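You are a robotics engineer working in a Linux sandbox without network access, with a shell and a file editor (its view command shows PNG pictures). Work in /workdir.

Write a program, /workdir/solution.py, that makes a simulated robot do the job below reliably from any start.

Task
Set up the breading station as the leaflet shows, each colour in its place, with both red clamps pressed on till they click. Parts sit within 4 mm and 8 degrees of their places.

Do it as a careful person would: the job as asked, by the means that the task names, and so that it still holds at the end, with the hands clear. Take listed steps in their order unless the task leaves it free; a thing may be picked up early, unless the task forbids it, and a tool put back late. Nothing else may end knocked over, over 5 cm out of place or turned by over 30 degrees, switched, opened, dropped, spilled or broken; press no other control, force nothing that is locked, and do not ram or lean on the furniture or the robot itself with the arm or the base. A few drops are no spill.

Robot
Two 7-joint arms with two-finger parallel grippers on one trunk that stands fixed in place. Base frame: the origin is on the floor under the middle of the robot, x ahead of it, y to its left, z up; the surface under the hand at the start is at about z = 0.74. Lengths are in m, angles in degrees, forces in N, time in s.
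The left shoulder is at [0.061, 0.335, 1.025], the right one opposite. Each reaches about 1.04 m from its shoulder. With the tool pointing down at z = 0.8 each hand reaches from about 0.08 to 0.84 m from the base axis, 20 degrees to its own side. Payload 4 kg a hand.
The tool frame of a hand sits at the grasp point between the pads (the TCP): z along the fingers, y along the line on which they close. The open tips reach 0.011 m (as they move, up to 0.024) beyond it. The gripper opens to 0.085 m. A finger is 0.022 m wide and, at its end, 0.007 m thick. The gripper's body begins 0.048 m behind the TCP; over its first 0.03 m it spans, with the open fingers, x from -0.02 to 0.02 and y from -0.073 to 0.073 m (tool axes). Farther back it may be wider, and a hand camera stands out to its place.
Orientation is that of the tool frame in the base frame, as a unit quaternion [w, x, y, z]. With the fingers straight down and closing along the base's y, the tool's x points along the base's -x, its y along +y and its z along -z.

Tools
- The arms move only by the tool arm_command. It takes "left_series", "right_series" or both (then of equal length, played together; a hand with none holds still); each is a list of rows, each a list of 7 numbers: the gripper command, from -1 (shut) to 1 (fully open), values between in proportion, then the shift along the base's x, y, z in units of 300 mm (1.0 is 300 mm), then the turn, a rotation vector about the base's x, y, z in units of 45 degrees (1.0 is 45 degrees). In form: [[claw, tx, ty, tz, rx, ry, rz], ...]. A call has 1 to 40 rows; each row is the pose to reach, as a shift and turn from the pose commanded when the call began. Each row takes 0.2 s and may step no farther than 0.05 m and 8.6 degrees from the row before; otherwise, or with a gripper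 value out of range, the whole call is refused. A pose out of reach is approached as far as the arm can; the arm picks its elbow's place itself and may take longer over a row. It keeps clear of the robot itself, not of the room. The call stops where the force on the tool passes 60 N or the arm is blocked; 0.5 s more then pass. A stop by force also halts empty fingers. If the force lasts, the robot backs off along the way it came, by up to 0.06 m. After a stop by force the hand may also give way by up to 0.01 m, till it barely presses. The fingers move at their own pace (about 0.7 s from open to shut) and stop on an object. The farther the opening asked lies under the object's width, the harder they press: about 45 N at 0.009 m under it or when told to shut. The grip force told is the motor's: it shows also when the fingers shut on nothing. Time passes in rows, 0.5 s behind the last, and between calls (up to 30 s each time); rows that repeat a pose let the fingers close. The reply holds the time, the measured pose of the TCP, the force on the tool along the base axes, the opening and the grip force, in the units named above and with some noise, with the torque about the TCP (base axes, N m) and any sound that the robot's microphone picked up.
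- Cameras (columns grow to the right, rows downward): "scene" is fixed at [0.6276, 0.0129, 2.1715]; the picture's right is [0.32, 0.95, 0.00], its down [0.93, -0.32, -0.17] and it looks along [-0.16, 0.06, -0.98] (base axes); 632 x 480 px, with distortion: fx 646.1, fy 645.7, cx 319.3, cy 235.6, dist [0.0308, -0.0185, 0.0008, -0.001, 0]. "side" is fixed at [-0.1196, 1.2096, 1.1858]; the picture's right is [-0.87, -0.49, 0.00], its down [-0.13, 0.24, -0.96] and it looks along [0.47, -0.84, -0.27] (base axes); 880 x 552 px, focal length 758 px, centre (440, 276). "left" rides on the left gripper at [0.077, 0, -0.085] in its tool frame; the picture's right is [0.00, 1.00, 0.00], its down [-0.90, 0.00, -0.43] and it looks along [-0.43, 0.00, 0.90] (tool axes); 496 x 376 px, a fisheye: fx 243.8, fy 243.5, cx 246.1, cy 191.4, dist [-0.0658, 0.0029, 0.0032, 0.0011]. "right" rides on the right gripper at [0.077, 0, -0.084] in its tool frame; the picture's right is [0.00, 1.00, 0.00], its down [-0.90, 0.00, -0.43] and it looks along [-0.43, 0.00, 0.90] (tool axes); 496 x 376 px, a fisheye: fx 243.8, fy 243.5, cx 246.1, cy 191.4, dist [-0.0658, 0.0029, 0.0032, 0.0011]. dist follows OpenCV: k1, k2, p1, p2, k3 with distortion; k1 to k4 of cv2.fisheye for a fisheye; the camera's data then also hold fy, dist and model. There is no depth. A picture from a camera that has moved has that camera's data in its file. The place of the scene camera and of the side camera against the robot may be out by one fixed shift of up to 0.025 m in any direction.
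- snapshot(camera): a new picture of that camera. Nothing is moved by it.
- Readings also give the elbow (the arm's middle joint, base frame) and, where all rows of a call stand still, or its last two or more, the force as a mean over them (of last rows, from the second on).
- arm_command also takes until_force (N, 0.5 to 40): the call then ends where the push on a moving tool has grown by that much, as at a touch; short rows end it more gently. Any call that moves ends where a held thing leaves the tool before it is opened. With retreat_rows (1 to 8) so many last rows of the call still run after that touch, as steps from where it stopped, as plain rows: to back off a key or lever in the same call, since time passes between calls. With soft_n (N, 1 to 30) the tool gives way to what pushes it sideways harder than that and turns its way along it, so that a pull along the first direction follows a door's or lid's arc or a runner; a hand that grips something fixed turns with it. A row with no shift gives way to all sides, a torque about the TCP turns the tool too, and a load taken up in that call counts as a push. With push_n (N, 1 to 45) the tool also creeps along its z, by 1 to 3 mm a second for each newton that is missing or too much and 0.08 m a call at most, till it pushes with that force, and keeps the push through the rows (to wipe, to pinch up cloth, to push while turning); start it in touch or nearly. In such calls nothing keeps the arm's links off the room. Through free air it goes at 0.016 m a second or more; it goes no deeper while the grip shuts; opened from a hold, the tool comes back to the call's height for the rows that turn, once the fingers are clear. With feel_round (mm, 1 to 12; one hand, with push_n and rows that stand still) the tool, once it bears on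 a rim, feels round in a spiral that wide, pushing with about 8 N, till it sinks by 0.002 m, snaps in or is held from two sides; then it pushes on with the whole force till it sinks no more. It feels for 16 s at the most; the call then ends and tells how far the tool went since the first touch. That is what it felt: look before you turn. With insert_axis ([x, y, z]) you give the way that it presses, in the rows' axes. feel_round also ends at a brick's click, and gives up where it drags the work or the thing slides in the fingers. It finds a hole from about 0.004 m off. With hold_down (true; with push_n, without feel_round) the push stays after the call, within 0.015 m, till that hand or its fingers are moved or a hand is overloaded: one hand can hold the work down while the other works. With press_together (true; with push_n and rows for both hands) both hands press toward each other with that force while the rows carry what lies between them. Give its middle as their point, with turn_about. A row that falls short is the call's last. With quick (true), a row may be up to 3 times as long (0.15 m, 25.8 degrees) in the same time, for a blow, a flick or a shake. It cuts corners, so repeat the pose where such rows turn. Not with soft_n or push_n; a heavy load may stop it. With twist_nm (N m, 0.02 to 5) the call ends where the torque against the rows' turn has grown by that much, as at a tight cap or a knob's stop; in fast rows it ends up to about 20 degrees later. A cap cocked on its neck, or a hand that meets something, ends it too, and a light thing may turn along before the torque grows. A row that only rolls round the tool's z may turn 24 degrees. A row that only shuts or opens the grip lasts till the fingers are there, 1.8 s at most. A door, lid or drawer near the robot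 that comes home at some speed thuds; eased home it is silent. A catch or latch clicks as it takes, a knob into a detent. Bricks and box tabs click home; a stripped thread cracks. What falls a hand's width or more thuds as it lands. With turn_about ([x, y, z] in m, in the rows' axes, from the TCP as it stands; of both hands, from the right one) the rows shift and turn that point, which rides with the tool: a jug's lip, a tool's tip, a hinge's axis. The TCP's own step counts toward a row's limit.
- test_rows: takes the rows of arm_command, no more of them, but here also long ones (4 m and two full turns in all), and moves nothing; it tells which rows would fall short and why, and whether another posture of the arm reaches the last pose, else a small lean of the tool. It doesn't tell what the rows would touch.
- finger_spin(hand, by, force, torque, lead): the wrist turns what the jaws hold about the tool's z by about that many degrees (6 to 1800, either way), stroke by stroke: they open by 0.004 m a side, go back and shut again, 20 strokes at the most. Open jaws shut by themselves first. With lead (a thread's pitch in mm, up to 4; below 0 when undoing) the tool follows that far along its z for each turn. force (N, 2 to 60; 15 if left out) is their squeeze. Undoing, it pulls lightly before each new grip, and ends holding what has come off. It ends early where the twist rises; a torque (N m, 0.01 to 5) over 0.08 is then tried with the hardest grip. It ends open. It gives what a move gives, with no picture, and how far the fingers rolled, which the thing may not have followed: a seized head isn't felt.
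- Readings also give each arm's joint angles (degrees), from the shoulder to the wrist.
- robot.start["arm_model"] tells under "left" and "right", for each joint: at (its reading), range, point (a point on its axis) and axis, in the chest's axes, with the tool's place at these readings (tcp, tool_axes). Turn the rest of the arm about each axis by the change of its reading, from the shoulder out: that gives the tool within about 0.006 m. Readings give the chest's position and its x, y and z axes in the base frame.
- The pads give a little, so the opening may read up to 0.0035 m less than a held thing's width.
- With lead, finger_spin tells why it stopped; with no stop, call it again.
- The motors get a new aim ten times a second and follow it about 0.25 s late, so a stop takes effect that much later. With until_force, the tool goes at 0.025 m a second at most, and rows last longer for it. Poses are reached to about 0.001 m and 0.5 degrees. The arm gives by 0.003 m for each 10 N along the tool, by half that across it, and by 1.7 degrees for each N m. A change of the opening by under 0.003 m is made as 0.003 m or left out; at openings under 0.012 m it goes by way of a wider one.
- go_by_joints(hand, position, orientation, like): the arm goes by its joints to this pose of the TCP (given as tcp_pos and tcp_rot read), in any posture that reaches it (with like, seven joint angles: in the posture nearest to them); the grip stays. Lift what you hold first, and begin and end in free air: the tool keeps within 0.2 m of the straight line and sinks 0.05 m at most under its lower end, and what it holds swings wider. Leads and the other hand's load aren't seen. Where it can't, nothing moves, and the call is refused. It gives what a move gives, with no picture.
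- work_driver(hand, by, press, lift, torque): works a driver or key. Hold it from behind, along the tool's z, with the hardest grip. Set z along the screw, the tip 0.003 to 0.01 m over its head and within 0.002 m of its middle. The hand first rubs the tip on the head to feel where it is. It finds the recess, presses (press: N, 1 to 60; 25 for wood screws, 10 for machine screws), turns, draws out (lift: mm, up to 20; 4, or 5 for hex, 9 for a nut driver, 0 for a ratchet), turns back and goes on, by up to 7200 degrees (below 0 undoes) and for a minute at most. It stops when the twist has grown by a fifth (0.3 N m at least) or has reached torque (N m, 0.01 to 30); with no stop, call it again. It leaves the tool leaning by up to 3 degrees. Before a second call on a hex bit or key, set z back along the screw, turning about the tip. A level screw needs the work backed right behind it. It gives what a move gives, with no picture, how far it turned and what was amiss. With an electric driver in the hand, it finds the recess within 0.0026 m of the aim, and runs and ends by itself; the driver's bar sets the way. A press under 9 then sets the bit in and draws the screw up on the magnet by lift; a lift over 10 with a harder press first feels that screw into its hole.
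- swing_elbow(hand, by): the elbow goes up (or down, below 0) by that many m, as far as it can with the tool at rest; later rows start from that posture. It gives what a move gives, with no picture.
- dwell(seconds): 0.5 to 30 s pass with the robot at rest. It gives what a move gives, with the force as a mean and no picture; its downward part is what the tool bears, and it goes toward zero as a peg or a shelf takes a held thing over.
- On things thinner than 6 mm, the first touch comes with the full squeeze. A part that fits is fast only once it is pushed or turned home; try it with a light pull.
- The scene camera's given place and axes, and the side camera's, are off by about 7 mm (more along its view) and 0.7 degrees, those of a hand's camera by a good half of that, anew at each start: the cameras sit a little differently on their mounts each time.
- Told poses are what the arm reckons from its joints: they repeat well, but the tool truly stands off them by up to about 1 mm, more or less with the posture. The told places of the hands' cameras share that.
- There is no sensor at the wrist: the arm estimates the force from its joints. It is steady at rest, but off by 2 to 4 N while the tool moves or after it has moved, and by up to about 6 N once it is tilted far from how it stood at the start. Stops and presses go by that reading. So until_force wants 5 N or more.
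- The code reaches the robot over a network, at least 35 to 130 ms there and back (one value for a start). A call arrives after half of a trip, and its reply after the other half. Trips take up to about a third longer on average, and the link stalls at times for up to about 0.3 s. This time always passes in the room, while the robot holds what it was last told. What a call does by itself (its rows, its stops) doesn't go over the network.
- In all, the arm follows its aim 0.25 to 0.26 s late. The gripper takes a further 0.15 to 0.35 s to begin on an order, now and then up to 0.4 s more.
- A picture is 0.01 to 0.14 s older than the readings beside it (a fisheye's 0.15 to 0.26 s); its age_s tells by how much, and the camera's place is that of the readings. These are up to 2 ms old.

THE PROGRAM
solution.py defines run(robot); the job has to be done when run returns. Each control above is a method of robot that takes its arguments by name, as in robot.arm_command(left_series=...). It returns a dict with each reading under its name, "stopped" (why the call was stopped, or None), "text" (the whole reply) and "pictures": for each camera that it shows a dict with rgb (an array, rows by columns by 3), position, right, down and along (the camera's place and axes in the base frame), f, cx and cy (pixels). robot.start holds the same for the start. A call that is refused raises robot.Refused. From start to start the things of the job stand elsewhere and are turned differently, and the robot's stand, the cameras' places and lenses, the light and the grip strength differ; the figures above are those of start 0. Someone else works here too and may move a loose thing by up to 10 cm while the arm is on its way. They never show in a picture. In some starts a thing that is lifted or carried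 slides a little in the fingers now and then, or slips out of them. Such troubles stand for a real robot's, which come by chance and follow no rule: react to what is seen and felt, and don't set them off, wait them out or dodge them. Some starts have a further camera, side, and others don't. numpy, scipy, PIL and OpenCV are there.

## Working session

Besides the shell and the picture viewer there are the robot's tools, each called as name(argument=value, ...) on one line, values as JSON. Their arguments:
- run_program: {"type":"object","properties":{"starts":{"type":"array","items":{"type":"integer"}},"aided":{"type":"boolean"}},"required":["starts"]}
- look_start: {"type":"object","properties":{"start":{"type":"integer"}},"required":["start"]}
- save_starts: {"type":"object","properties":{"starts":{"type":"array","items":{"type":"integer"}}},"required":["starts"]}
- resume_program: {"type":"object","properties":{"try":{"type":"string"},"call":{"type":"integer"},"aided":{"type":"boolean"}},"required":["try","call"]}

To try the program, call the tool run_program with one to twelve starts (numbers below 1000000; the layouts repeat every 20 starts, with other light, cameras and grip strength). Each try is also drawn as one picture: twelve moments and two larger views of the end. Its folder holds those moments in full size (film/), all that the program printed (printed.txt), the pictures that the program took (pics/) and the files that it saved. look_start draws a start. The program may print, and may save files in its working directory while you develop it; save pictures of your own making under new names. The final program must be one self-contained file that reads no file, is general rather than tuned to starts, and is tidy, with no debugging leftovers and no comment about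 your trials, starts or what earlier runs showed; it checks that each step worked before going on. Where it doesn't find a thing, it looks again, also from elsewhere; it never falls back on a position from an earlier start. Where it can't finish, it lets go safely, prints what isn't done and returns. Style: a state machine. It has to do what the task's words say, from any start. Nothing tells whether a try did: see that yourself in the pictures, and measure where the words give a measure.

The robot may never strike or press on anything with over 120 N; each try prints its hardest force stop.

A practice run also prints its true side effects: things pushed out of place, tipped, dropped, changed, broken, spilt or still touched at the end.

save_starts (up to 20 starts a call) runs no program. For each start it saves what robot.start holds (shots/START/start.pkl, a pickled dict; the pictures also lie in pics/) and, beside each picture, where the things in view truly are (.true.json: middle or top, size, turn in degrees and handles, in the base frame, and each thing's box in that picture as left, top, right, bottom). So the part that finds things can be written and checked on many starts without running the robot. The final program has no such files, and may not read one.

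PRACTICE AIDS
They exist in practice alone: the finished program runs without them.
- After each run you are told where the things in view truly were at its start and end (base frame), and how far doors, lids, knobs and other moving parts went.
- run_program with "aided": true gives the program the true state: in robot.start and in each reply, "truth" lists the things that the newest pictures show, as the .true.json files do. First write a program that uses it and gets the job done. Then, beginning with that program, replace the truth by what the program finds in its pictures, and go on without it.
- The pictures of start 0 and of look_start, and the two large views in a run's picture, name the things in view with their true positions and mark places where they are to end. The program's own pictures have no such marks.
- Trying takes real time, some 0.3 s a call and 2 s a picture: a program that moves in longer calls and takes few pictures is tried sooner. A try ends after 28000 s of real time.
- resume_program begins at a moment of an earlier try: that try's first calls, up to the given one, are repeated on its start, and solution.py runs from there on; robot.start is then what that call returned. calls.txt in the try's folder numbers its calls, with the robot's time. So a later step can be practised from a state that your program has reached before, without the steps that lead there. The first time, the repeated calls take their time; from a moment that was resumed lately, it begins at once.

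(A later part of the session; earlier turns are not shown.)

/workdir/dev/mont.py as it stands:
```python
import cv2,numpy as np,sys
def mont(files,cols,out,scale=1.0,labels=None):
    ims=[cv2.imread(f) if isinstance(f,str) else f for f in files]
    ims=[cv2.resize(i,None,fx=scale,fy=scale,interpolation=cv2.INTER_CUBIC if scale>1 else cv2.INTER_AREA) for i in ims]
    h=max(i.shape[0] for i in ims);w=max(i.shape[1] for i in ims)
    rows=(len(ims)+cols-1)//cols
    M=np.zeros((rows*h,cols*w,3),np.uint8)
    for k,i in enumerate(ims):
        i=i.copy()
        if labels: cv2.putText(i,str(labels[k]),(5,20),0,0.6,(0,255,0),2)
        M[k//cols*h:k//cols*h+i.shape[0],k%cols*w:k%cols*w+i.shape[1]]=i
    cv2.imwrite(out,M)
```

View /workdir/view/a.png

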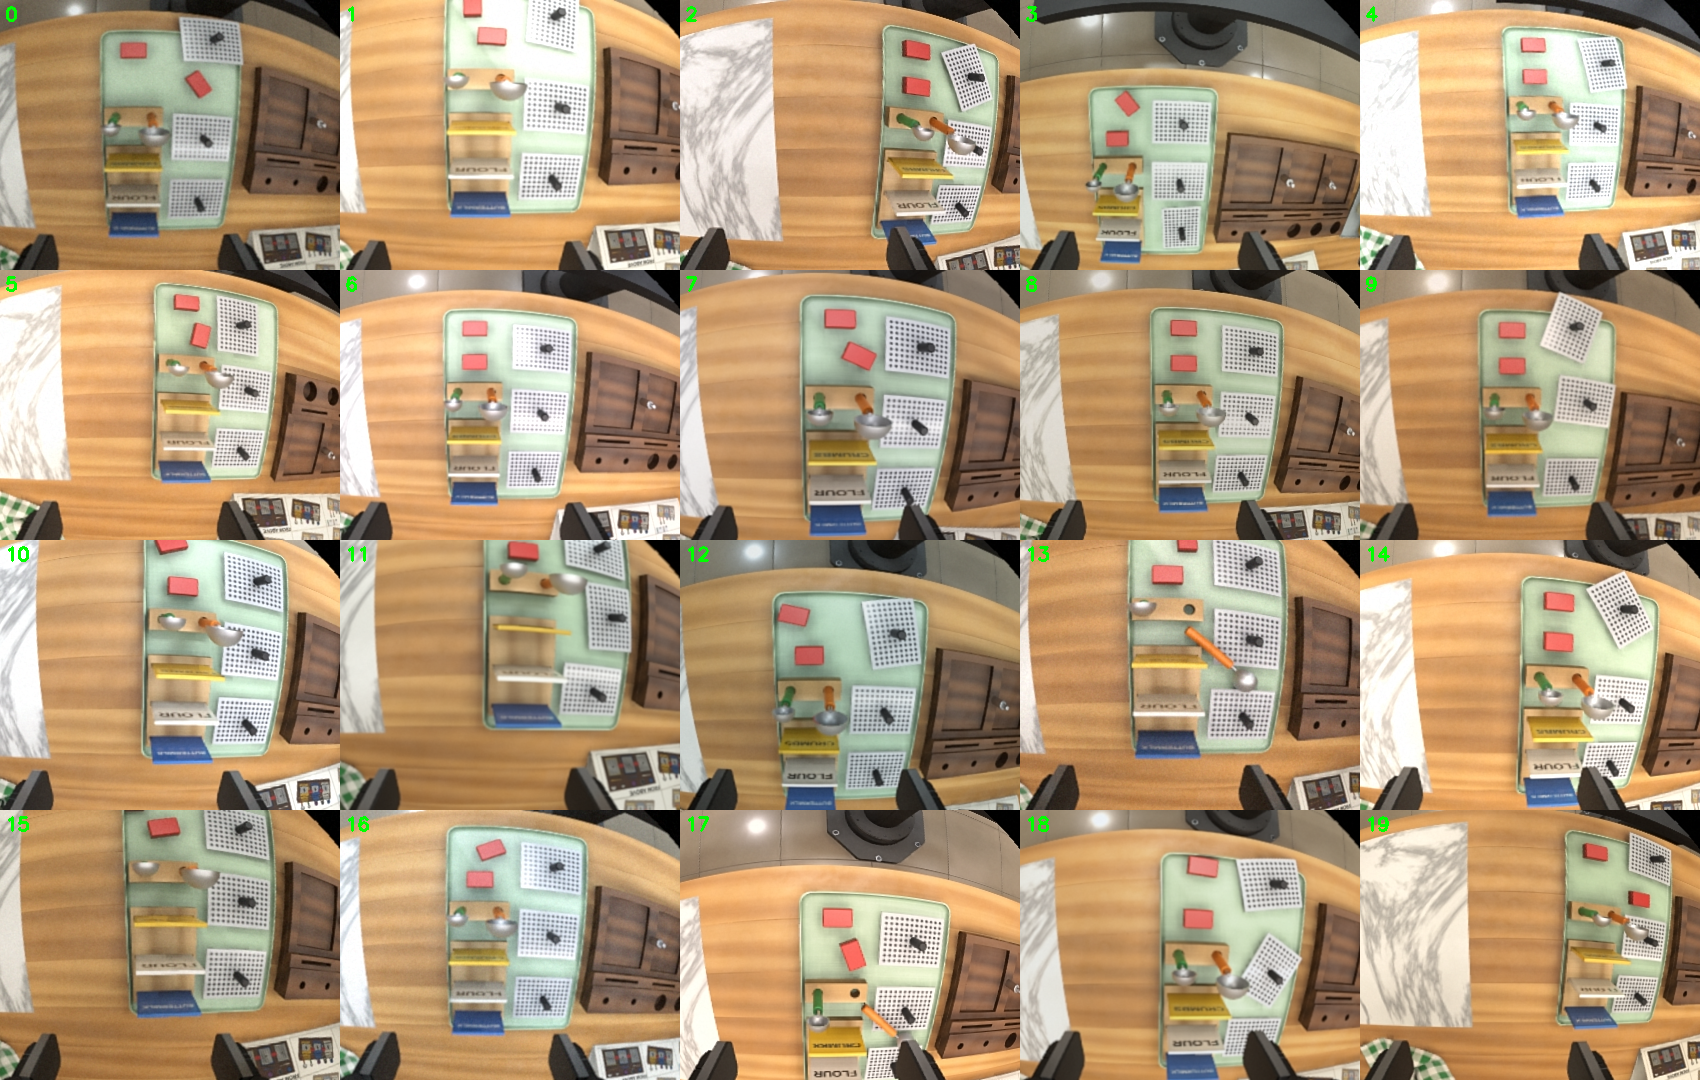

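```bash
mkdir -p /workdir/src; cd /workdir/src; cat > a_head.py <<'E'
"""Sets up the breading station as its leaflet shows.

The parts are found with the hand cameras by fitting their outlines, and a state machine takes
them to their places in the leaflet's order. Poses are 4 x 4 matrices in the robot's base frame,
in metres; angles are in degrees.
"""
import itertools
from dataclasses import dataclass, field

import cv2
import numpy as np
from scipy.spatial.transform import Rotation

MM = 0.001
X, Y, Z = np.eye(3)
TABLE = 0.74


# ------------------------------------------------------------------------------------- geometry

def shift(x=0.0, y=0.0, z=0.0):
    pose = np.eye(4)
    pose[:3, 3] = x, y, z
    return pose


def turn(axis, degrees):
    pose = np.eye(4)
    pose[:3, :3] = cv2.Rodrigues(np.radians(degrees) * np.asarray(axis, float))[0]
    return pose


def inverse(pose):
    result = np.eye(4)
    result[:3, :3] = pose[:3, :3].T
    result[:3, 3] = -pose[:3, :3].T @ pose[:3, 3]
    return result


def carry(pose, points):
    return np.asarray(points) @ pose[:3, :3].T + pose[:3, 3]


def unit(vectors):
    return vectors / (np.linalg.norm(vectors, axis=-1, keepdims=True) + 1e-12)


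def wrap(degrees):
    return (degrees + 180) % 360 - 180


def turn_between(start, end):
    """The rotation vector from one pose to another, in degrees about the base axes."""
    return Rotation.from_matrix(end[:3, :3] @ start[:3, :3].T).as_rotvec(degrees=True)


def lean(pose):
    """The angle between a pose's z and the vertical."""
    return np.degrees(np.arccos(np.clip(pose[2, 2], -1, 1)))


def heading(pose):
    """The turn of a pose about the vertical, whatever its lean."""
    return np.degrees(np.arctan2(pose[1, 0] - pose[0, 1], pose[0, 0] + pose[1, 1]))


def ramp(values, zero, one):
    return np.clip((values - zero) / (one - zero), 0, 1)


class Boxes:
    """Boxes in space, each given as (pose of its middle, half sizes)."""

    def __init__(self, boxes):
        self.rot = np.array([pose[:3, :3] for pose, _ in boxes]).reshape(-1, 3, 3)
        self.middle = np.array([pose[:3, 3] for pose, _ in boxes]).reshape(-1, 3)
        self.half = np.array([half for _, half in boxes]).reshape(-1, 3)

    def clearance(self, points):
        """The least distance from the points to the boxes, below zero where one is inside."""
        low, high = points.min(0), points.max(0)
        away = np.linalg.norm(np.clip(self.middle, low, high) - self.middle, axis=1)
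        near = away - np.linalg.norm(self.half, axis=1) < 0.03
        if not near.any():
            return 0.03
        out = abs((points - self.middle[near, None]) @ self.rot[near]) - self.half[near, None]
        gap = np.linalg.norm(np.maximum(out, 0), axis=2) + np.minimum(out.max(2), 0)
        return min(0.03, gap.min())

    def hide(self, eye, points, slack=2 * MM):
        """Which points lie behind a box, seen from the eye."""
        rays = points - eye
        length = np.linalg.norm(rays, axis=1)
        origin = (eye - self.middle)[:, None] @ self.rot
        pace = 1 / (rays / length[:, None] @ self.rot + 1e-12)
        one, other = (-self.half[:, None] - origin) * pace, (self.half[:, None] - origin) * pace
        enter, leave = np.minimum(one, other).max(2), np.maximum(one, other).min(2)
        return (np.minimum(leave, length - slack) > np.maximum(enter, 0)).any(0)


def box(x, y, z):
    """A box from its ranges along the axes, in mm."""
    spans = np.array([x, y, z], float) * MM
    return shift(*spans.mean(1)), abs(spans[:, 1] - spans[:, 0]) / 2


def moved(pose, boxes, grow=0.0):
    return [(pose @ middle, half + grow) for middle, half in boxes]


def surface_points(boxes, step=9 * MM):
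    points = []
    for middle, half in boxes:
        axes = [np.linspace(-h, h, int(np.ceil(2 * h / step)) + 1) for h in half]
        grid = np.stack(np.meshgrid(*axes), -1).reshape(-1, 3)
        points.append(carry(middle, grid[(abs(grid) > half - 1e-6).any(1)]))
    return np.concatenate(points)


E
cat > b_shapes.py <<'E'
# ------------------------------------------------------------------------------ the parts' shapes

def oblong(half_x, half_y, step, corner=2.0, at=(0, 0)):
    """Points along a rectangle, its corners left out, with their outward directions."""
    xs, ys = (np.linspace(-h + corner, h - corner, int(2 * (h - corner) / step) + 2)
              if h > corner + 1 else [0] for h in (half_x, half_y))
    rows = [(x, s * half_y, 0, s) for s in (-1, 1) for x in xs]
    rows += [(s * half_x, y, s, 0) for s in (-1, 1) for y in ys]
    return np.array(rows, float) + (*at, 0, 0)


def circle(radius, count, at=(0, 0)):
    angle = np.arange(count) * 2 * np.pi / count
    out = np.c_[np.cos(angle), np.sin(angle)]
    return np.c_[out * radius + at, out]


def line(y, half_x, out, step):
    return np.array([(x, y, 0, out) for x in np.arange(-half_x, half_x + 1, step)], float)


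class Shape:
    """What a thing looks like and how much room it takes. It is built up in mm.

    An edge sample has a place, a direction and the normals of the two faces that meet there.
    It shows where it is an outline, and, if it is a crease, also where both faces are seen.
    """

    def __init__(self, solids, spin=180):
        self.solids = solids
        self.spin = spin          # the least turn about z after which it looks alike; 0 if round
        self.hiders = []          # those of its own solids that may cover its edges
        self.samples = []
        self.spots = []

    def edge(self, at, along, one, other, paint, crease=False, sense=0, fine=False):
        """sense is 1 where the inside is known to be the brighter side, -1 the darker."""
        self.samples.append((np.array(at) * MM, along, one, other, paint, crease, sense, fine))

    def rim(self, ring, z, paint, face=Z, inward=False, **kind):
        for x, y, *out in ring:
            side = np.array([*out, 0]) * (-1 if inward else 1)
            self.edge((x, y, z), np.cross(Z, side), face, side, paint, **kind)

    def band(self, ring, z, paint, above):
        """A change of colour round a body, with the paint above it or below."""
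        for x, y, *out in ring:
            side, off = np.array([*out, 0]), Z * (-0.01 if above else 0.01)
            self.edge((x, y, z), np.cross(Z, side), side + off, side + off, paint, crease=True)

    def round_wall(self, radius, heights, paint):
        for z, angle in itertools.product(heights, range(0, 360, 15)):
            one, out, other = (turn(Z, angle + a)[:3, 0] for a in (-7.5, 0, 7.5))
            self.edge(out * radius + Z * z, Z, one, other, paint)

    def corners(self, half_x, half_y, heights, paint):
        for z, sx, sy in itertools.product(heights, (-1, 1), (-1, 1)):
            self.edge((sx * half_x, sy * half_y, z), Z, sx * X, sy * Y, paint)

    def colour(self, xs, ys, zs, paint, weight=1.0):
        """Spots that look like the paint; with a weight below zero, spots that don't."""
        spots = list(itertools.product(xs, ys, zs))
        self.spots += [(np.array(spot) * MM, paint, weight / len(spots)) for spot in spots]

    def halo(self, ring, z, paint, weight=0.5):
        for x, y, *_ in ring:
            self.colour([x], [y], [z], paint, -weight / len(ring))

    def done(self):
        (self.at, self.along, self.one, self.other, self.paint, self.crease, self.sense,
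         self.fine) = (np.array(column) for column in zip(*self.samples))
        self.points = surface_points(self.solids)
        self.middle = (self.points.min(0) + self.points.max(0)) / 2
        return self


BAYS = (-124, 0, 124)
BAY_Y, SLOT_Y, HOLE_Y = -37, 48, 87
POSTS, SHAKER_HOLES, SPOON_HOLES = (-62, 62), (-150, -75, 0), (85, 155)
FLOOR, DECK, SLOT_RAIL, HOLE_RAIL, SHOULDER, PIN = 20, 30, 40, 44, 60, 73


def base_shape():
    """x runs to the right as the leaflet draws the base, y toward the row of holes."""
    posts = [box((x - 7, x + 7), (BAY_Y - 7, BAY_Y + 7), (DECK, SHOULDER)) for x in POSTS]
    posts += [box((x - 4, x + 4), (BAY_Y - 4, BAY_Y + 4), (SHOULDER, PIN)) for x in POSTS]
    rails = [box((-190, 190), (37.5, 59), (0, SLOT_RAIL - 0.5)),
             box((-190, 190), (59.5, 112), (0, HOLE_RAIL - 0.5))]
    shape = Shape([box((-190, 190), (-112, 37), (0, DECK))] + rails + posts, spin=360)
    shape.hiders = rails + posts
    opening = dict(paint="any", inward=True, crease=True, sense=1)
    for x in BAYS:
        shape.rim(oblong(49.15, 61.7, 9, 4, (x, BAY_Y)), DECK, **opening)
        shape.rim(oblong(40.9, 3.1, 6, 3, (x, SLOT_Y)), SLOT_RAIL + 0.2, **opening)
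    for x in SHAKER_HOLES:
        shape.rim(circle(19.9, 24, (x, HOLE_Y)), HOLE_RAIL + 0.2, **opening)
    for x in SPOON_HOLES:
        shape.rim(circle(6.9, 14, (x, HOLE_Y)), HOLE_RAIL + 0.2, **opening)
    outline = oblong(190.2, 112.6, 12, 4)
    shape.rim(outline[outline[:, 1] < 25], DECK, "walnut", crease=True)
    shape.rim(outline[outline[:, 1] > 62], HOLE_RAIL + 0.2, "walnut", crease=True)
    shape.rim(line(37, 180, -1, 15), SLOT_RAIL + 0.2, "any", crease=True, sense=1, fine=True)
    for x in POSTS:
        shape.rim(circle(7.4, 12, (x, BAY_Y)), SHOULDER - 0.6, "any", crease=True, sense=1)
    shape.colour(range(-170, 171, 68), (-95, -20, 65), [DECK], "walnut")
    shape.halo(oblong(205, 128, 90), DECK, "walnut")
    return shape.done()


def pan_shape(paint):
    walls = [box((s * 46, s * 50), (-62, 62), (0, 40)) for s in (-1, 1)]
    walls += [box((-50, 50), (s * 58.5, s * 62.5), (0, 40)) for s in (-1, 1)]
    shape = Shape(walls + [box((-46, 46), (-58, 58), (0, 2.5))])
    shape.rim(oblong(49.9, 62.5, 7, 11), 39.6, paint, crease=True)
    shape.rim(oblong(47.3, 59.9, 7, 11), 39.6, "any", inward=True, crease=True, sense=1, fine=True)
    shape.rim(oblong(45.8, 58, 12, 14), 2, paint, face=-Z, fine=True)
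    shape.colour((-38, 0, 38), (-50, -17, 17, 50), [30], paint)
    shape.halo(oblong(57, 70, 35), 40, paint)
    return shape.done()


def grid_shape():
    knob = box((-7, 7), (-7, 7), (9, 46))
    shape = Shape([box((-40, 40), (-52, 52), (0, 9)), knob])
    shape.hiders = [knob]
    shape.rim(oblong(39.8, 52, 5, 3), 8.6, "light", crease=True)
    for x, y in itertools.product(range(-32, 33, 8), range(-44, 45, 8)):
        if abs(x) == 32 or abs(y) == 44 or (x + y + 4) % 32 == 0 and np.hypot(x, y) > 20:
            shape.rim(circle(1.95, 4, (x, y)), 8.8, "any", inward=True, crease=True, sense=1,
                      fine=True)
    shape.rim(circle(6.8, 12), 44, "black", sense=-1)
    shape.round_wall(7, (14, 22, 30, 38), "black")
    shape.colour((-28, 0, 28), (-40, -20, 20, 40), [9], "dotted", 0.6)
    shape.colour([0], [0], (20, 32, 42), "black", 0.4)
    shape.halo(oblong(46, 58, 25), 9, "dotted")
    return shape.done()


def clamp_shape():
    shape = Shape([box((-20, 20), (-13, 13), (0, 19))])
    shape.rim(oblong(19.8, 12.9, 3.5, 3), 18, "red")
    shape.rim(oblong(19.8, 12.8, 3.5, 3), 0.8, "red", face=-Z)
    shape.corners(19.6, 12.6, (4, 9.5, 15), "red")
    shape.colour((-15, -5, 5, 15), (-8, 0, 8), (5, 14), "red")
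    shape.halo(oblong(25, 18, 12), 14, "red")
    return shape.done()


def sign_shape(paint):
    shape = Shape([box((-40, 40), (-2.5, 2.5), (0, 82))])
    shape.rim(oblong(39.8, 2.5, 5, 3), 81.8, paint, crease=True)
    shape.rim(oblong(39.8, 2.5, 7, 3), 0.2, paint, face=-Z, fine=True)
    shape.corners(39.8, 2.4, range(4, 81, 6), paint)
    shape.colour((-35, -12, 12, 35), [0], (25, 45, 80), paint)
    return shape.done()


def shaker_shape(paint):
    shape = Shape([box((-18, 18), (-18, 18), (0, 86))], spin=0)
    shape.rim(circle(18.2, 32), 85, paint)
    shape.rim(circle(18.2, 32), 1, "any", face=-Z, fine=True)
    shape.round_wall(18.3, (73, 77, 81), paint)
    shape.round_wall(19, (32, 39, 46, 53), paint)
    shape.round_wall(18.8, (6, 13, 20), "any")
    for z, radius, above in ((70, 18.3, True), (58, 19, False), (26, 19, True)):
        shape.band(circle(radius, 32), z, paint, above)
    shape.colour((-10, 10), (-10, 10), (74, 84), paint)
    shape.halo(circle(25, 10), 85, paint)
    return shape.done()


def spoon_shape(paint, radius, length):
    """It stands on its handle's end; the bowl opens toward -y."""
    bowl = length - radius
    shape = Shape([box((-6, 6), (-6, 6), (0, bowl - radius)),
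                   box((-radius, radius), (0, radius / 2), (bowl - radius, length)),
                   box((-0.8 * radius, 0.8 * radius), (0, radius),
                       (bowl - 0.8 * radius, bowl + 0.8 * radius))], spin=360)
    core = 0.68 * radius
    shape.hiders = [box((-core, core), (0, core), (bowl - core, bowl + core))]
    shape.bowl, shape.radius = bowl * MM, radius * MM
    shape.round_wall(6, range(4, 76, 5), paint)
    shape.rim(circle(5.7, 12), 0.5, paint, face=-Z)
    shape.rim(circle(5.7, 12), 77.5, paint)
    for angle in range(-70, 251, 10):
        out = turn(Y, -angle)[:3, 0]
        shape.edge(out * radius + Z * bowl, np.cross(Y, out), -Y, out, "any", crease=True)
    shape.dome = (Z * bowl * MM, radius * MM)
    shape.colour([0], [0], range(24, 76, 8), paint, 0.8)
    shape.colour((-0.4 * radius, 0.4 * radius), [0.4 * radius],
                 (bowl - 0.4 * radius, bowl + 0.4 * radius), "steel", 0.2)
    return shape.done()


def block_shape():
    """The wooden block in which the spoons stand at first."""
    shape = Shape([box((-44, 44), (-14, 14), (0, 20))])
    shape.rim(oblong(43.5, 14, 5, 3), 20, "any", crease=True)
    for x in (-27, 27):
        shape.rim(circle(7, 14, (x, 0)), 20, "any", inward=True, crease=True, sense=1)
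    shape.colour((-40, -12, 0, 12, 40), (-8, 8), [20], "beech")
    shape.halo(oblong(50, 20, 25), 20, "beech")
    return shape.done()


E
cat > c_vision.py <<'E'
# --------------------------------------------------------------------------------------- vision

def finger_reach(opening):
    """How far the finger tips stand beyond the TCP; they swing forward as they shut."""
    return np.sqrt(0.05715 ** 2 - (opening / 2 - 0.0049) ** 2) - 0.0325


def finger_boxes(opening):
    y, z = opening / 2 / MM, finger_reach(opening) / MM
    return [b for s in (-1, 1) for b in (
        box((-11, 11), (s * y, s * (y + 7)), (z - 38, z)),
        box((-8, 8), (s * y, s * (y + 15)), (z - 38, z - 7)),
        box((-19.5, 19.5), (s * (y + 2), s * (y + 31)), (z - 56, z - 34)),
        box((-20, 20), (s * min(y + 2, 12), s * max(y + 31, 64)), (-85, z - 56)))]


HAND_BODY = [box((-40, 40), (-40, 40), (-240, -82)), box((-56, -20), (-18, 18), (-110, -67)),
             box((60, 100), (-17, 17), (-108, -68)), box((30, 92), (-46, 46), (-160, -130))]


def paint_maps(rgb):
    """For each paint, how much each pixel looks like it, from 0 to 1."""
    hue, sat, val = cv2.split(cv2.cvtColor(np.clip(rgb / 255, 0, 1), cv2.COLOR_RGB2HSV))
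    val = val / np.percentile(val[20:220, 90:400], 80)

    def tint(middle, width, least):
        return (ramp(abs(wrap(hue - middle)), width * 1.3, width * 0.8)
                * ramp(sat, least - 0.07, least + 0.07) * ramp(val, 0.12, 0.22))

    patch = np.ones((7, 7), np.uint8)
    pits = cv2.blur(cv2.morphologyEx(val, cv2.MORPH_BLACKHAT, patch), (9, 9))
    pale = ramp(sat, 0.36, 0.2)
    return dict(
        any=np.full_like(hue, 0.5), blue=tint(217, 20, 0.27), yellow=tint(51, 12, 0.55),
        red=tint(0, 13, 0.38), purple=tint(293, 28, 0.22), green=tint(120, 35, 0.33),
        orange=tint(22, 9, 0.6), beech=tint(33, 12, 0.26) * ramp(val, 0.5, 0.7),
        walnut=tint(20, 18, 0.14) * ramp(val, 0.88, 0.72), steel=pale,
        light=pale * ramp(val, 0.45, 0.65), white=ramp(sat, 0.45, 0.15) * ramp(val, 0.45, 0.9),
        black=ramp(sat, 0.5, 0.3) * ramp(val, 0.58, 0.42),
        dotted=ramp(pits, 0.025, 0.07) * ramp(cv2.blur(sat, (5, 5)), 0.2, 0.12)
        * ramp(cv2.blur(val, (9, 9)), 0.4, 0.55))


def sample(image, pixels):
    pixels = pixels.astype(np.float32)
    return cv2.remap(image, pixels[..., 0], pixels[..., 1], cv2.INTER_LINEAR)


class View:
    """A hand camera's picture. `mount` corrects the told pose of the camera, in its own axes."""

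    def __init__(self, picture, tool, opening, mount):
        self.image = cv2.GaussianBlur(picture["rgb"].astype(np.float32), (0, 0), 0.6)
        self.focal = np.array([picture["f"], picture["fy"]])
        self.centre = np.array([picture["cx"], picture["cy"]])
        self.bend = np.array(picture["dist"])[:4]
        self.told = shift(*picture["position"])
        self.told[:3, :3] = Rotation.from_matrix(
            np.c_[picture["right"], picture["down"], picture["along"]]).as_matrix()
        self.tool = tool
        self.fingers = moved(tool, finger_boxes(opening), 0.7 * MM) + moved(tool, HAND_BODY[:1])
        self.mount = mount
        self.paints = paint_maps(self.image)

    @property
    def camera(self):
        return self.told @ self.mount

    def project(self, points, camera=None):
        local = carry(inverse(self.camera if camera is None else camera), points)
        off = np.hypot(local[..., 0], local[..., 1]) + 1e-12
        angle = np.arctan2(off, local[..., 2])
        spread = angle * np.polyval([*self.bend[::-1], 1], angle ** 2)
        return local[..., :2] * (spread / off)[..., None] * self.focal + self.centre

    def sees(self, points, covers=()):
        """Which points are in the picture, with neither the fingers nor a cover before them."""
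        pixels = self.project(points)
        inside = ((pixels > 4) & (pixels < np.array(self.image.shape[1::-1]) - 5)).all(1)
        inside &= np.linalg.norm(pixels - self.centre, axis=1) < 0.96 * self.focal[0]
        inside[inside] = ~Boxes(self.fingers + list(covers)).hide(self.camera[:3, 3], points[inside])
        return inside


@dataclass
class Edges:
    """A shape's edges in one view: where they are on the shape, and where the picture has them."""
    at: np.ndarray
    found: np.ndarray
    across: np.ndarray
    offset: np.ndarray
    hit: np.ndarray


def visible_edges(shape, eye, fine):
    """The samples that show from an eye in the shape's frame, with their outward directions."""
    rays = unit(eye - shape.at)
    one, other = (shape.one * rays).sum(1), (shape.other * rays).sum(1)
    outline = one * other < 0
    crease = shape.crease & (np.minimum(one, other) > 0)
    printed = (shape.one == shape.other).all(1)
    keep = (outline | crease & ~(printed & (one < 0.25))) & (fine | ~shape.fine)
    out = np.where(outline[:, None], shape.one + shape.other, shape.other - shape.one)
    out[printed] = Z * np.sign(shape.one[printed, 2:])
    sense = np.where(outline | printed, shape.sense, shape.one[:, 2] > 0.5)
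    paint = np.where(outline | printed, shape.paint, "any")
    columns = [column[keep] for column in (shape.at, shape.along, out, sense, paint)]
    if hasattr(shape, "dome"):
        middle, radius = shape.dome
        ray = unit(eye - middle)
        start = unit(np.cross(ray, (0.3, 0.5, 0.8)))
        out = np.array([turn(ray, angle)[:3, :3] @ start for angle in range(0, 360, 10)])
        out = out[out[:, 1] > 0.1]
        dome = (middle + radius * out, np.cross(ray, out), out, np.zeros(len(out)),
                np.full(len(out), "any"))
        columns = [np.concatenate(pair) for pair in zip(columns, dome)]
    return columns


def find_edges(shape, pose, view, reach, covers):
    """Looks for each visible edge within `reach` pixels of where the pose puts it."""
    eye = carry(inverse(pose), view.camera[:3, 3])
    columns = visible_edges(shape, eye, fine=reach < 3.5)
    seen = view.sees(carry(pose, columns[0]), covers)
    seen &= ~Boxes(shape.hiders).hide(eye, columns[0], slack=4 * MM)
    if not seen.any():
        return None
    at, along, out, sense, paint = (column[seen] for column in columns)
    pixels, ahead, beside = view.project(carry(pose, [at, at + along * 1e-4, at + out * 1e-4]))
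    along = unit(ahead - pixels)
    across = along[:, ::-1] * (1, -1)
    across *= np.where(((beside - pixels) * across).sum(1) < 0, -1, 1)[:, None]
    steps = np.arange(-reach - 3, reach + 3.1, 0.5)
    lines = pixels[:, None] + steps[:, None] * across[:, None]
    profile = sum(sample(view.image, lines + k * along[:, None]) for k in (-1, 0, 1)) / 3
    slope = profile[:, 6:-4] - profile[:, 4:-6]
    strength = np.linalg.norm(slope, axis=2) * (sense[:, None] * slope.sum(2) <= 0)
    like = np.zeros(lines.shape[:2])
    for name in set(paint):
        like[paint == name] = sample(view.paints[name], lines[paint == name])
    before, level, after = strength[:, :-2], strength[:, 1:-1], strength[:, 2:]
    inside, outside, steps = like[:, 2:-10], like[:, 10:-2], steps[6:-6]
    merit = (np.sqrt(level) * (level > before) * (level >= after) * (level > 4)
             * (0.25 + inside) * (1.25 - outside) * np.exp(-0.5 * (steps / reach) ** 2))
    best = np.arange(len(at)), merit.argmax(1)
    offset = steps[best[1]] + 0.25 * (before - after)[best] / ((before + after - 2 * level)[best] - 1e-9)
    hit = merit[best] > 0
    offset = np.where(hit, offset, 0)
    return Edges(at, pixels + offset[:, None] * across, across, offset, hit)


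def nudge(step):
    """A small move: a shift in mm, then a rotation vector in degrees."""
    return shift(*(step[:3] * MM)) @ turn(step[3:], 1)


@dataclass
class Fit:
    pose: np.ndarray
    support: float      # the share of the visible edges that the pictures bear out
    count: int          # how many edge samples were visible
    colour: float = 0.0

    @property
    def merit(self):
        return self.support * np.sqrt(max(self.colour, 0)) * min(1, self.count / 40)


def refine(shape, guess, views, play, reaches=(4, 3, 2, 1.5), covers=(), axes=None, mount=False):
    """Fits a shape to its edges in the views.

    `play` tells how far it may be off the guess: three shifts in mm and three turns in degrees,
    about `axes` (by default the base's, through its middle). With `mount` the camera's mount is
    fitted too, in place.
    """
    if axes is None:
        axes = shift(*carry(guess, shape.middle))
    local = inverse(axes) @ guess
    spread = np.array([*play, 4, 4, 4, 0.5, 0.5, 0.5] if mount else play, float)
    state = np.zeros(len(spread))
    first_mount = views[0].mount.copy()

    def misses(values, matches):
        pose = axes @ nudge(values[:6]) @ local
        correction = first_mount @ nudge(values[6:]) if mount else None
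        return np.concatenate([
            ((view.project(carry(pose, edges.at), view.told @ correction if mount else None)
              - edges.found) * edges.across).sum(1)[edges.hit] for view, edges in matches])

    for reach in (*reaches, None):
        pose = axes @ nudge(state[:6]) @ local
        if mount:
            views[0].mount[:] = first_mount @ nudge(state[6:])
        matches = [(view, find_edges(shape, pose, view, reach or 2.5, covers)) for view in views]
        matches = [(view, edges) for view, edges in matches if edges and edges.hit.any()]
        if not matches:
            return Fit(pose, 0.0, 0)
        if reach is None:
            break
        share = np.concatenate([np.full(edges.hit.sum(), min(1, 60 / len(edges.at)))
                                for _, edges in matches])
        miss = misses(state, matches)
        slopes = np.stack([(misses(state + step, matches) - miss) / 0.01
                           for step in 0.01 * np.eye(len(state))], 1)
        step = np.zeros(len(state))
        for scale in np.array([0.8, 0.5, 0.3, 0.3]) * reach:
            weight = share / (0.4 * reach) ** 2 / (1 + ((miss + slopes @ step) / scale) ** 2) ** 2
            step = -np.linalg.solve(slopes.T * weight @ slopes + np.diag(spread ** -2),
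                                    slopes.T * weight @ miss + state / spread ** 2)
        state += step
    close = np.concatenate([edges.hit * ramp(abs(edges.offset), 1.5, 0.5) for _, edges in matches])
    return Fit(pose, close.mean(), len(close), colour_match(shape, pose, views, covers))


def colour_match(shape, pose, views, covers):
    spots = [spot for spot in shape.spots if spot[2] > 0]
    points = carry(pose, [at for at, _, _ in spots])
    total = count = 0.0
    for view in views:
        pixels = np.round(view.project(points)).astype(int)
        for (_, paint, weight), (u, v), seen in zip(spots, pixels, view.sees(points, covers)):
            if seen:
                total, count = total + weight * view.paints[paint][v, u], count + weight
    return total / count if count else 0.5


class Overhead:
    """Views redrawn as seen from straight above, on level planes, for a search over all poses."""

    CELL = 2.5 * MM

    def __init__(self, views, middle, radius):
        self.views = views
        self.cells = 4 * int(np.ceil(radius / self.CELL / 2))
        self.origin = np.array(middle[:2]) - (self.cells - 1) / 2 * self.CELL
        self.cache = {}

    def warps(self, z):
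        """For each view, the pixels of the plane at half a cell's pitch, and the cells it sees."""
        if z not in self.cache:
            marks = (4 * np.arange(self.cells // 4) + 1.5) * self.CELL
            points = np.stack(np.meshgrid(marks + self.origin[0], marks + self.origin[1], [z]), -1)[:, :, 0]
            self.cache[z] = []
            for view in self.views:
                seen = view.sees(points.reshape(-1, 3)).reshape(points.shape[:2]).astype(np.float32)
                seen *= unit(view.camera[:3, 3] - points)[..., 2] ** 2
                self.cache[z].append((cv2.resize(view.project(points).astype(np.float32), None, fx=8, fy=8),
                                      cv2.resize(seen, None, fx=4, fy=4)))
        return self.cache[z]

    def layer(self, z, name):
        """The mean over the views of a paint, or of the edges' doubled direction, at a height."""
        if (z, name) not in self.cache:
            total, count = 0, 0.05
            for view, (pixels, seen) in zip(self.views, self.warps(z)):
                if name == "edges":
                    image = sample(view.image, pixels)
                    gx, gy = cv2.Sobel(image, -1, 1, 0) / 8, cv2.Sobel(image, -1, 0, 1) / 8
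                    xx, xy, yy = (cv2.pyrDown((a * b) @ np.ones(3, np.float32))
                                  for a, b in ((gx, gx), (gx, gy), (gy, gy)))
                    values = (xx - yy + 2j * xy) / (xx + yy + 60)
                else:
                    values = cv2.pyrDown(sample(view.paints[name], pixels))
                total, count = total + values * seen, count + seen
            self.cache[z, name] = total / count
        return self.cache[z, name]

    def template(self, shape, rest):
        """Terms (point, layer, weight) that add up to how well the shape fits, seen from above."""
        eye = carry(inverse(rest), (0.001, 0.002, 10))
        at, along, *_ = visible_edges(shape, eye, fine=False)
        at, along = carry(rest, at), along @ rest[:3, :3].T
        level = np.flatnonzero((abs(along[:, 2]) < 0.3) & (at[:, 2] > rest[2, 3] + 4 * MM - rest[2, 3]))
        level = level[np.linspace(0, len(level) - 1, min(len(level), 90)).astype(int)]
        terms = [(at[i], "edges", -complex(*along[i, :2]) ** 2 / len(level)) for i in level]
        return terms + [(carry(rest, at), paint, weight) for at, paint, weight in shape.spots]

    def search(self, shape, rest, floor, count):
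        """The likeliest poses of a shape that rests on a floor in the given way."""
        terms = self.template(shape, rest)
        span = max(np.hypot(*at[:2]) for at, _, _ in terms)
        spin = shape.spin if lean(rest) < 1 else 360
        headings = np.linspace(0, spin, int(np.ceil(spin / np.clip(0.3 / span, 2, 15))), endpoint=False) \
            if spin else [0]
        pad, size = int(span / self.CELL) + 2, self.cells
        best, which = np.full((size, size), -9, np.float32), np.zeros((size, size))
        keys = [(round((floor + at[2]) / 0.004) * 0.004, name) for at, name, _ in terms]
        layers = {key: [np.pad(half, pad).astype(np.float32) for half in
                        (np.real(self.layer(*key)), np.imag(self.layer(*key)))] for key in set(keys)}
        for angle in headings:
            score = np.zeros((size, size), np.float32)
            spun = np.exp(1j * np.radians(angle))
            for (at, name, weight), key in zip(terms, keys):
                place = complex(*at[:2]) * spun / self.CELL
                row, column = pad + round(place.imag), pad + round(place.real)
                factor = weight * spun ** 2 if name == "edges" else complex(weight)
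                for layer, part in zip(layers[key], (factor.real, factor.imag)):
                    if part:
                        cv2.scaleAdd(layer[row:row + size, column:column + size], part, score, score)
            which[score > best] = angle
            best = np.maximum(best, score)
        rows, columns = np.nonzero(best >= cv2.dilate(best, np.ones((5, 5), np.uint8)))
        order = np.argsort(-best[rows, columns])[:count]
        return [(best[r, c], shift(*(self.origin + np.array([c, r]) * self.CELL), floor)
                 @ turn(Z, which[r, c]) @ rest) for r, c in zip(rows[order], columns[order])]


E
cd /workdir/dev; cat > load.py <<'E'
import glob,pickle,sys,time
for f in sorted(glob.glob('/workdir/src/[a-y]_*.py')): exec(compile(open(f).read(),f,'exec'))
from mont import mont
def mk(pic,mount):
    T=np.eye(4);T[:3,:3]=pic['R'];T[:3,3]=pic['p'];return View(pic,T,pic['width'],mount)
def show(view,items,sc=2,covers=(),crop=None,gam=1):
    im=cv2.resize(np.clip(255*(view.image[:,:,::-1]/255)**gam,0,255).astype(np.uint8),None,fx=sc,fy=sc,interpolation=cv2.INTER_CUBIC);U=[]
    for shape,pose in items:
        e=find_edges(shape,pose,view,2.5,covers)
        if e is None: continue
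        uv=(view.project(carry(pose,e.at))+.5)*sc-.5;U.append(uv)
        for q,h,o in zip(uv,e.hit,e.offset): cv2.circle(im,(int(round(q[0])),int(round(q[1]))),1 if sc>1.5 else 0,(0,255,0) if h and abs(o)<1 else (255,0,255),-1)
    if crop and U:
        c=(np.concatenate(U).min(0)+np.concatenate(U).max(0))/2;im=cv2.getRectSubPix(im,(crop,crop),tuple(map(float,c)))
    return im
def fmt(T): return '[%.1f %.1f %.1f] h%.1f l%.1f'%(*(T[:3,3]*1000),heading(T),lean(T))
E
cat > t1.py <<'E'
from load import *
S=pickle.load(open('../runs/004_start0/shots.pkl','rb'))
M={'left':np.eye(4),'right':np.eye(4)}
VS=[mk(s,M[s['hand']]) for s in S]
base=base_shape()
t=time.time()
c=Overhead([VS[2]],(.5,.05),.3).search(base,np.eye(4),TABLE,3);print([(round(s,2),fmt(p)) for s,p in c],time.time()-t)
for ids in ([2,5,8,11],[45,46,47]):
    f=refine(base,c[0][1],[VS[i] for i in ids],(20,20,2,.1,.1,5),reaches=(8,6,4,3,2,1.5,1.5),mount=True);m=VS[ids[0]].mount
    print(fmt(f.pose),f.support,f.count,f.colour,(m[:3,3]*1000).round(2),Rotation.from_matrix(m[:3,:3]).as_rotvec().round(5)*1000,time.time()-t)
items={0:[(base,f.pose)],1:[]}
for k,ids,mid,shapes in ((0,[24,26,27],(.45,.44),[pan_shape(c) for c in('white','blue','yellow')]+[shaker_shape(c) for c in('blue','black','purple')]),
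    (1,[34,38,41],(.45,-.25),[grid_shape(),clamp_shape()]+[sign_shape(c) for c in('white','blue','yellow')]+[spoon_shape('green',13.5,114),spoon_shape('orange',19.5,126.5),block_shape()])):
    vs=[VS[i] for i in ids];O=Overhead(vs,mid,.27)
    for sh in shapes:
        t=time.time();c=O.search(sh,np.eye(4),.744,5);t1=time.time()-t
        F=[refine(sh,p,vs,(10,10,3,3,3,20)) for s,p in c]
        print('%.1f %.1f'%(t1,time.time()-t),sh.spots[0][1])
        for (s,p),f in zip(c,F): print('    %.2f'%s,fmt(p),'->',fmt(f.pose),'sup %.2f n %d col %.2f merit %.2f'%(f.support,f.count,f.colour,f.merit))
        items[k].append((sh,max(F,key=lambda f:f.merit).pose))
mont([show(VS[24],items[0]),show(VS[30],items[1])],2,'../view/a.png')
E
python3 t1.py
```

```text
[(np.float32(1.31), '[451.2 101.2 740.0] h-90.0 l0.0'), (np.float32(1.04), '[436.2 101.2 740.0] h-90.0 l0.0'), (np.float32(1.02), '[451.2 123.7 740.0] h-90.0 l0.0')] 0.5631144046783447
[449.2 103.9 739.5] h-90.9 l0.0 0.9351857347760547 1749 0.88634974 [2.32 0.35 1.46] [ 4.05 -3.   -1.72] 0.6746501922607422
[450.0 103.9 740.1] h-91.3 l0.0 0.922100754140296 1321 0.95428795 [-0.46 -0.97  0.45] [-2.17 -1.44 -1.01] 0.7584037780761719
0.1 0.2 white
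    1.75 [456.3 496.2 744.0] h0.0 l0.0 -> [455.8 494.5 743.5] h0.7 l0.2 sup 0.92 n 359 col 0.87 merit 0.86
    1.48 [468.8 496.2 744.0] h0.0 l0.0 -> [469.0 493.4 745.4] h0.6 l1.9 sup 0.57 n 368 col 0.87 merit 0.53
    1.00 [458.8 461.2 744.0] h3.3 l0.0 -> [456.2 460.4 743.5] h0.7 l0.2 sup 0.51 n 354 col 0.80 merit 0.45
    1.00 [456.3 453.8 744.0] h0.0 l0.0 -> [456.3 453.5 743.9] h0.7 l0.6 sup 0.45 n 354 col 0.84 merit 0.41
    0.96 [456.3 533.8 744.0] h0.0 l0.0 -> [455.4 533.8 743.6] h0.7 l0.1 sup 0.43 n 368 col 0.73 merit 0.37
0.1 0.2 blue
    1.75 [343.8 493.8 744.0] h0.0 l0.0 -> [341.8 493.2 743.6] h0.7 l0.4 sup 0.83 n 334 col 0.99 merit 0.83
    1.50 [353.8 493.8 744.0] h0.0 l0.0 -> [355.0 492.6 745.1] h0.5 l1.8 sup 0.50 n 332 col 0.95 merit 0.49
    0.91 [456.3 496.2 744.0] h0.0 l0.0 -> [455.7 494.5 743.5] h0.7 l0.2 sup 0.93 n 359 col 0.00 merit 0.00
    0.86 [568.8 496.2 744.0] h0.0 l0.0 -> [569.6 495.7 743.6] h0.7 l0.3 sup 0.93 n 323 col 0.00 merit 0.00
    0.83 [388.8 493.8 744.0] h0.0 l0.0 -> [388.5 492.6 745.5] h0.7 l2.1 sup 0.36 n 337 col 0.64 merit 0.28
0.1 0.2 yellow
    1.81 [568.8 496.2 744.0] h0.0 l0.0 -> [569.5 495.6 743.7] h0.6 l0.5 sup 0.91 n 330 col 1.00 merit 0.91
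    1.12 [571.2 476.2 744.0] h0.0 l0.0 -> [569.9 474.7 743.3] h0.8 l0.2 sup 0.56 n 343 col 0.73 merit 0.48
    1.06 [568.8 461.2 744.0] h176.7 l0.0 -> [569.9 461.2 743.6] h-179.3 l0.5 sup 0.52 n 344 col 0.73 merit 0.44
    0.94 [571.2 523.7 744.0] h0.0 l0.0 -> [569.3 522.0 743.1] h0.7 l0.8 sup 0.51 n 330 col 0.77 merit 0.45
    0.92 [456.3 496.2 744.0] h0.0 l0.0 -> [455.6 494.5 743.3] h0.8 l0.4 sup 0.92 n 359 col 0.00 merit 0.00
0.0 0.1 blue
    1.72 [361.2 383.8 744.0] h0.0 l0.0 -> [361.4 384.0 745.2] h6.9 l0.3 sup 0.77 n 228 col 1.00 merit 0.77
    0.93 [351.3 516.3 744.0] h0.0 l0.0 -> [352.6 515.2 742.6] h-2.8 l1.5 sup 0.29 n 183 col 1.00 merit 0.29
    0.89 [306.2 513.8 744.0] h0.0 l0.0 -> [304.3 514.8 744.8] h3.2 l0.9 sup 0.34 n 154 col 0.75 merit 0.30
    0.87 [353.8 451.3 744.0] h0.0 l0.0 -> [356.1 449.8 745.2] h-1.7 l1.5 sup 0.40 n 208 col 1.00 merit 0.40
    0.77 [336.3 451.3 744.0] h0.0 l0.0 -> [335.7 449.4 743.2] h-12.3 l1.6 sup 0.28 n 213 col 0.88 merit 0.26
0.0 0.1 black
    1.38 [571.2 381.2 744.0] h0.0 l0.0 -> [571.0 379.2 744.4] h0.7 l0.6 sup 0.78 n 215 col 0.77 merit 0.68
    0.78 [266.3 208.8 744.0] h0.0 l0.0 -> [259.6 208.0 744.3] h0.4 l3.2 sup 0.24 n 76 col 1.00 merit 0.24
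    0.78 [613.8 651.2 744.0] h0.0 l0.0 -> [617.0 648.5 743.5] h-0.8 l4.2 sup 0.33 n 106 col 0.91 merit 0.32
    0.78 [263.8 428.8 744.0] h0.0 l0.0 -> [263.3 428.5 743.5] h1.0 l0.9 sup 0.23 n 188 col 0.98 merit 0.23
    0.77 [361.2 383.8 744.0] h0.0 l0.0 -> [361.1 383.7 745.2] h0.7 l0.0 sup 0.76 n 222 col 0.00 merit 0.00
0.0 0.1 purple
    1.62 [458.8 378.8 744.0] h0.0 l0.0 -> [458.3 378.4 745.5] h-10.7 l0.9 sup 0.65 n 203 col 0.98 merit 0.65
    0.77 [361.2 383.8 744.0] h0.0 l0.0 -> [361.4 384.0 745.2] h7.5 l0.3 sup 0.77 n 228 col 0.00 merit 0.00
    0.76 [571.2 381.2 744.0] h0.0 l0.0 -> [570.1 379.3 744.6] h1.7 l0.8 sup 0.78 n 220 col 0.00 merit 0.00
    0.52 [538.8 223.8 744.0] h0.0 l0.0 -> [537.9 221.2 741.5] h3.3 l1.7 sup 0.35 n 229 col 0.00 merit 0.00
    0.40 [526.3 281.2 744.0] h0.0 l0.0 -> [525.6 284.1 742.9] h2.3 l0.4 sup 0.32 n 224 col 0.00 merit 0.00
0.2 0.3 dotted
    1.63 [471.2 -176.3 744.0] h0.0 l0.0 -> [470.9 -178.1 745.2] h-0.0 l0.4 sup 0.92 n 840 col 0.93 merit 0.89
    1.56 [298.8 -166.3 744.0] h4.1 l0.0 -> [299.8 -166.4 747.2] h4.3 l0.5 sup 0.97 n 655 col 0.90 merit 0.92
    1.52 [586.2 -176.3 744.0] h0.0 l0.0 -> [584.8 -177.9 745.0] h0.1 l0.4 sup 0.97 n 777 col 0.94 merit 0.94
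    0.74 [598.8 -186.3 744.0] h90.0 l0.0 -> [597.1 -189.8 745.5] h90.1 l0.9 sup 0.68 n 781 col 0.42 merit 0.45
    0.73 [596.3 -158.8 744.0] h94.1 l0.0 -> [597.1 -157.8 745.9] h90.3 l1.0 sup 0.61 n 753 col 0.47 merit 0.42
0.1 0.1 red
    1.69 [378.8 -188.8 744.0] h40.0 l0.0 -> [379.9 -190.2 744.4] h37.6 l0.2 sup 0.99 n 126 col 1.00 merit 0.99
    1.62 [328.8 -291.2 744.0] h90.0 l0.0 -> [328.0 -292.4 743.7] h90.2 l1.6 sup 0.92 n 126 col 0.97 merit 0.91
    0.45 [446.3 -148.8 744.0] h90.0 l0.0 -> [447.9 -148.0 740.3] h90.2 l6.5 sup 0.71 n 126 col 0.00 merit 0.00
    0.42 [496.2 -148.8 744.0] h90.0 l0.0 -> [494.5 -148.2 740.4] h91.1 l4.4 sup 0.78 n 126 col 0.00 merit 0.00
    0.41 [246.3 -128.8 744.0] h90.0 l0.0 -> [247.0 -129.5 743.6] h87.7 l2.1 sup 0.43 n 106 col 0.00 merit 0.00
0.1 0.1 white
    1.51 [556.2 -291.2 744.0] h90.0 l0.0 -> [556.1 -292.6 745.1] h90.1 l0.5 sup 0.76 n 189 col 0.64 merit 0.61
    1.19 [601.3 -191.3 744.0] h90.0 l0.0 -> [597.9 -191.1 738.3] h90.1 l3.6 sup 0.54 n 183 col 0.88 merit 0.51
    1.19 [376.3 -273.8 744.0] h90.0 l0.0 -> [381.3 -272.8 742.4] h85.8 l3.8 sup 0.26 n 217 col 0.86 merit 0.24
    1.18 [593.8 -193.8 744.0] h90.0 l0.0 -> [594.1 -191.9 752.4] h88.9 l2.3 sup 0.47 n 179 col 0.80 merit 0.42
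    1.18 [528.8 -196.3 744.0] h90.0 l0.0 -> [527.1 -198.6 743.7] h90.4 l2.9 sup 0.40 n 219 col 0.87 merit 0.37
0.0 0.1 blue
    1.41 [611.3 -291.2 744.0] h90.0 l0.0 -> [610.6 -292.1 744.3] h90.2 l0.5 sup 0.91 n 197 col 0.76 merit 0.79
    0.86 [556.2 -291.2 744.0] h90.0 l0.0 -> [555.6 -292.5 745.1] h90.1 l0.6 sup 0.75 n 189 col 0.00 merit 0.00
    0.80 [501.2 -291.2 744.0] h90.0 l0.0 -> [501.2 -292.0 744.7] h90.1 l0.2 sup 0.83 n 219 col 0.00 merit 0.00
    0.69 [288.8 -381.3 744.0] h90.0 l0.0 -> [295.9 -380.5 747.5] h88.4 l1.9 sup 0.26 n 102 col 0.00 merit 0.00
    0.67 [313.8 -76.3 744.0] h90.0 l0.0 -> [317.8 -72.0 744.3] h84.9 l6.4 sup 0.50 n 88 col 0.00 merit 0.00
0.0 0.1 yellow
    1.57 [501.2 -293.8 744.0] h90.0 l0.0 -> [501.4 -291.9 744.7] h90.1 l0.4 sup 0.82 n 219 col 0.78 merit 0.73
    0.86 [556.2 -291.2 744.0] h90.0 l0.0 -> [555.6 -292.5 745.1] h90.1 l0.6 sup 0.75 n 189 col 0.00 merit 0.00
    0.76 [613.8 -291.2 744.0] h90.0 l0.0 -> [610.8 -292.2 744.3] h90.1 l0.4 sup 0.91 n 197 col 0.00 merit 0.00
    0.69 [288.8 -381.3 744.0] h90.0 l0.0 -> [295.9 -380.5 747.5] h88.4 l1.9 sup 0.26 n 102 col 0.00 merit 0.00
    0.67 [313.8 -76.3 744.0] h90.0 l0.0 -> [317.8 -72.0 744.3] h84.9 l6.4 sup 0.50 n 88 col 0.00 merit 0.00
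0.2 0.3 green
    0.84 [436.2 -318.8 744.0] h-90.0 l0.0 -> [435.3 -319.4 744.7] h-86.8 l0.4 sup 0.74 n 197 col 0.47 merit 0.51
    0.52 [316.3 -126.3 744.0] h60.0 l0.0 -> [316.1 -125.4 744.1] h72.3 l1.0 sup 0.44 n 119 col 0.19 merit 0.19
    0.52 [293.8 -406.3 744.0] h-120.0 l0.0 -> [298.4 -405.2 745.8] h-125.8 l4.6 sup 0.27 n 70 col 0.17 merit 0.11
    0.47 [336.3 -133.8 744.0] h60.0 l0.0 -> [333.0 -132.3 743.3] h62.7 l1.7 sup 0.55 n 134 col 0.27 merit 0.29
    0.47 [391.2 -131.3 744.0] h60.0 l0.0 -> [391.4 -127.4 742.2] h59.4 l2.6 sup 0.41 n 187 col 0.10 merit 0.13
0.1 0.2 orange
    1.17 [441.3 -266.3 744.0] h-90.0 l0.0 -> [435.7 -265.3 744.7] h-89.3 l3.4 sup 0.81 n 205 col 0.82 merit 0.73
    0.52 [293.8 -401.3 744.0] h-120.0 l0.0 -> [295.6 -401.3 744.2] h-112.9 l1.0 sup 0.12 n 62 col 0.16 merit 0.05
    0.51 [226.2 -341.3 744.0] h-90.0 l0.0 -> [223.0 -341.4 744.0] h-81.7 l0.5 sup 0.21 n 95 col 0.11 merit 0.07
    0.50 [363.8 -136.3 744.0] h-30.0 l0.0 -> [362.7 -134.5 744.5] h-20.7 l1.6 sup 0.32 n 141 col 0.19 merit 0.14
    0.50 [403.8 -138.8 744.0] h45.0 l0.0 -> [406.5 -141.0 745.8] h42.8 l1.7 sup 0.26 n 182 col 0.15 merit 0.10
0.1 0.1 beech
    1.23 [436.2 -291.2 744.0] h90.0 l0.0 -> [434.2 -292.0 746.1] h90.0 l5.6 sup 0.65 n 228 col 0.79 merit 0.58
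    1.07 [283.8 -266.3 744.0] h90.0 l0.0 -> [284.4 -265.0 748.9] h90.9 l9.8 sup 0.47 n 228 col 0.81 merit 0.43
    1.04 [531.2 -291.2 744.0] h90.0 l0.0 -> [530.0 -292.2 740.9] h90.6 l1.5 sup 0.27 n 228 col 1.00 merit 0.27
    0.95 [436.2 -271.3 744.0] h90.0 l0.0 -> [435.5 -271.7 746.5] h89.5 l4.1 sup 0.39 n 228 col 0.72 merit 0.33
    0.92 [311.2 -98.8 744.0] h0.0 l0.0 -> [309.1 -96.2 741.8] h0.3 l0.6 sup 0.34 n 105 col 0.83 merit 0.31
```

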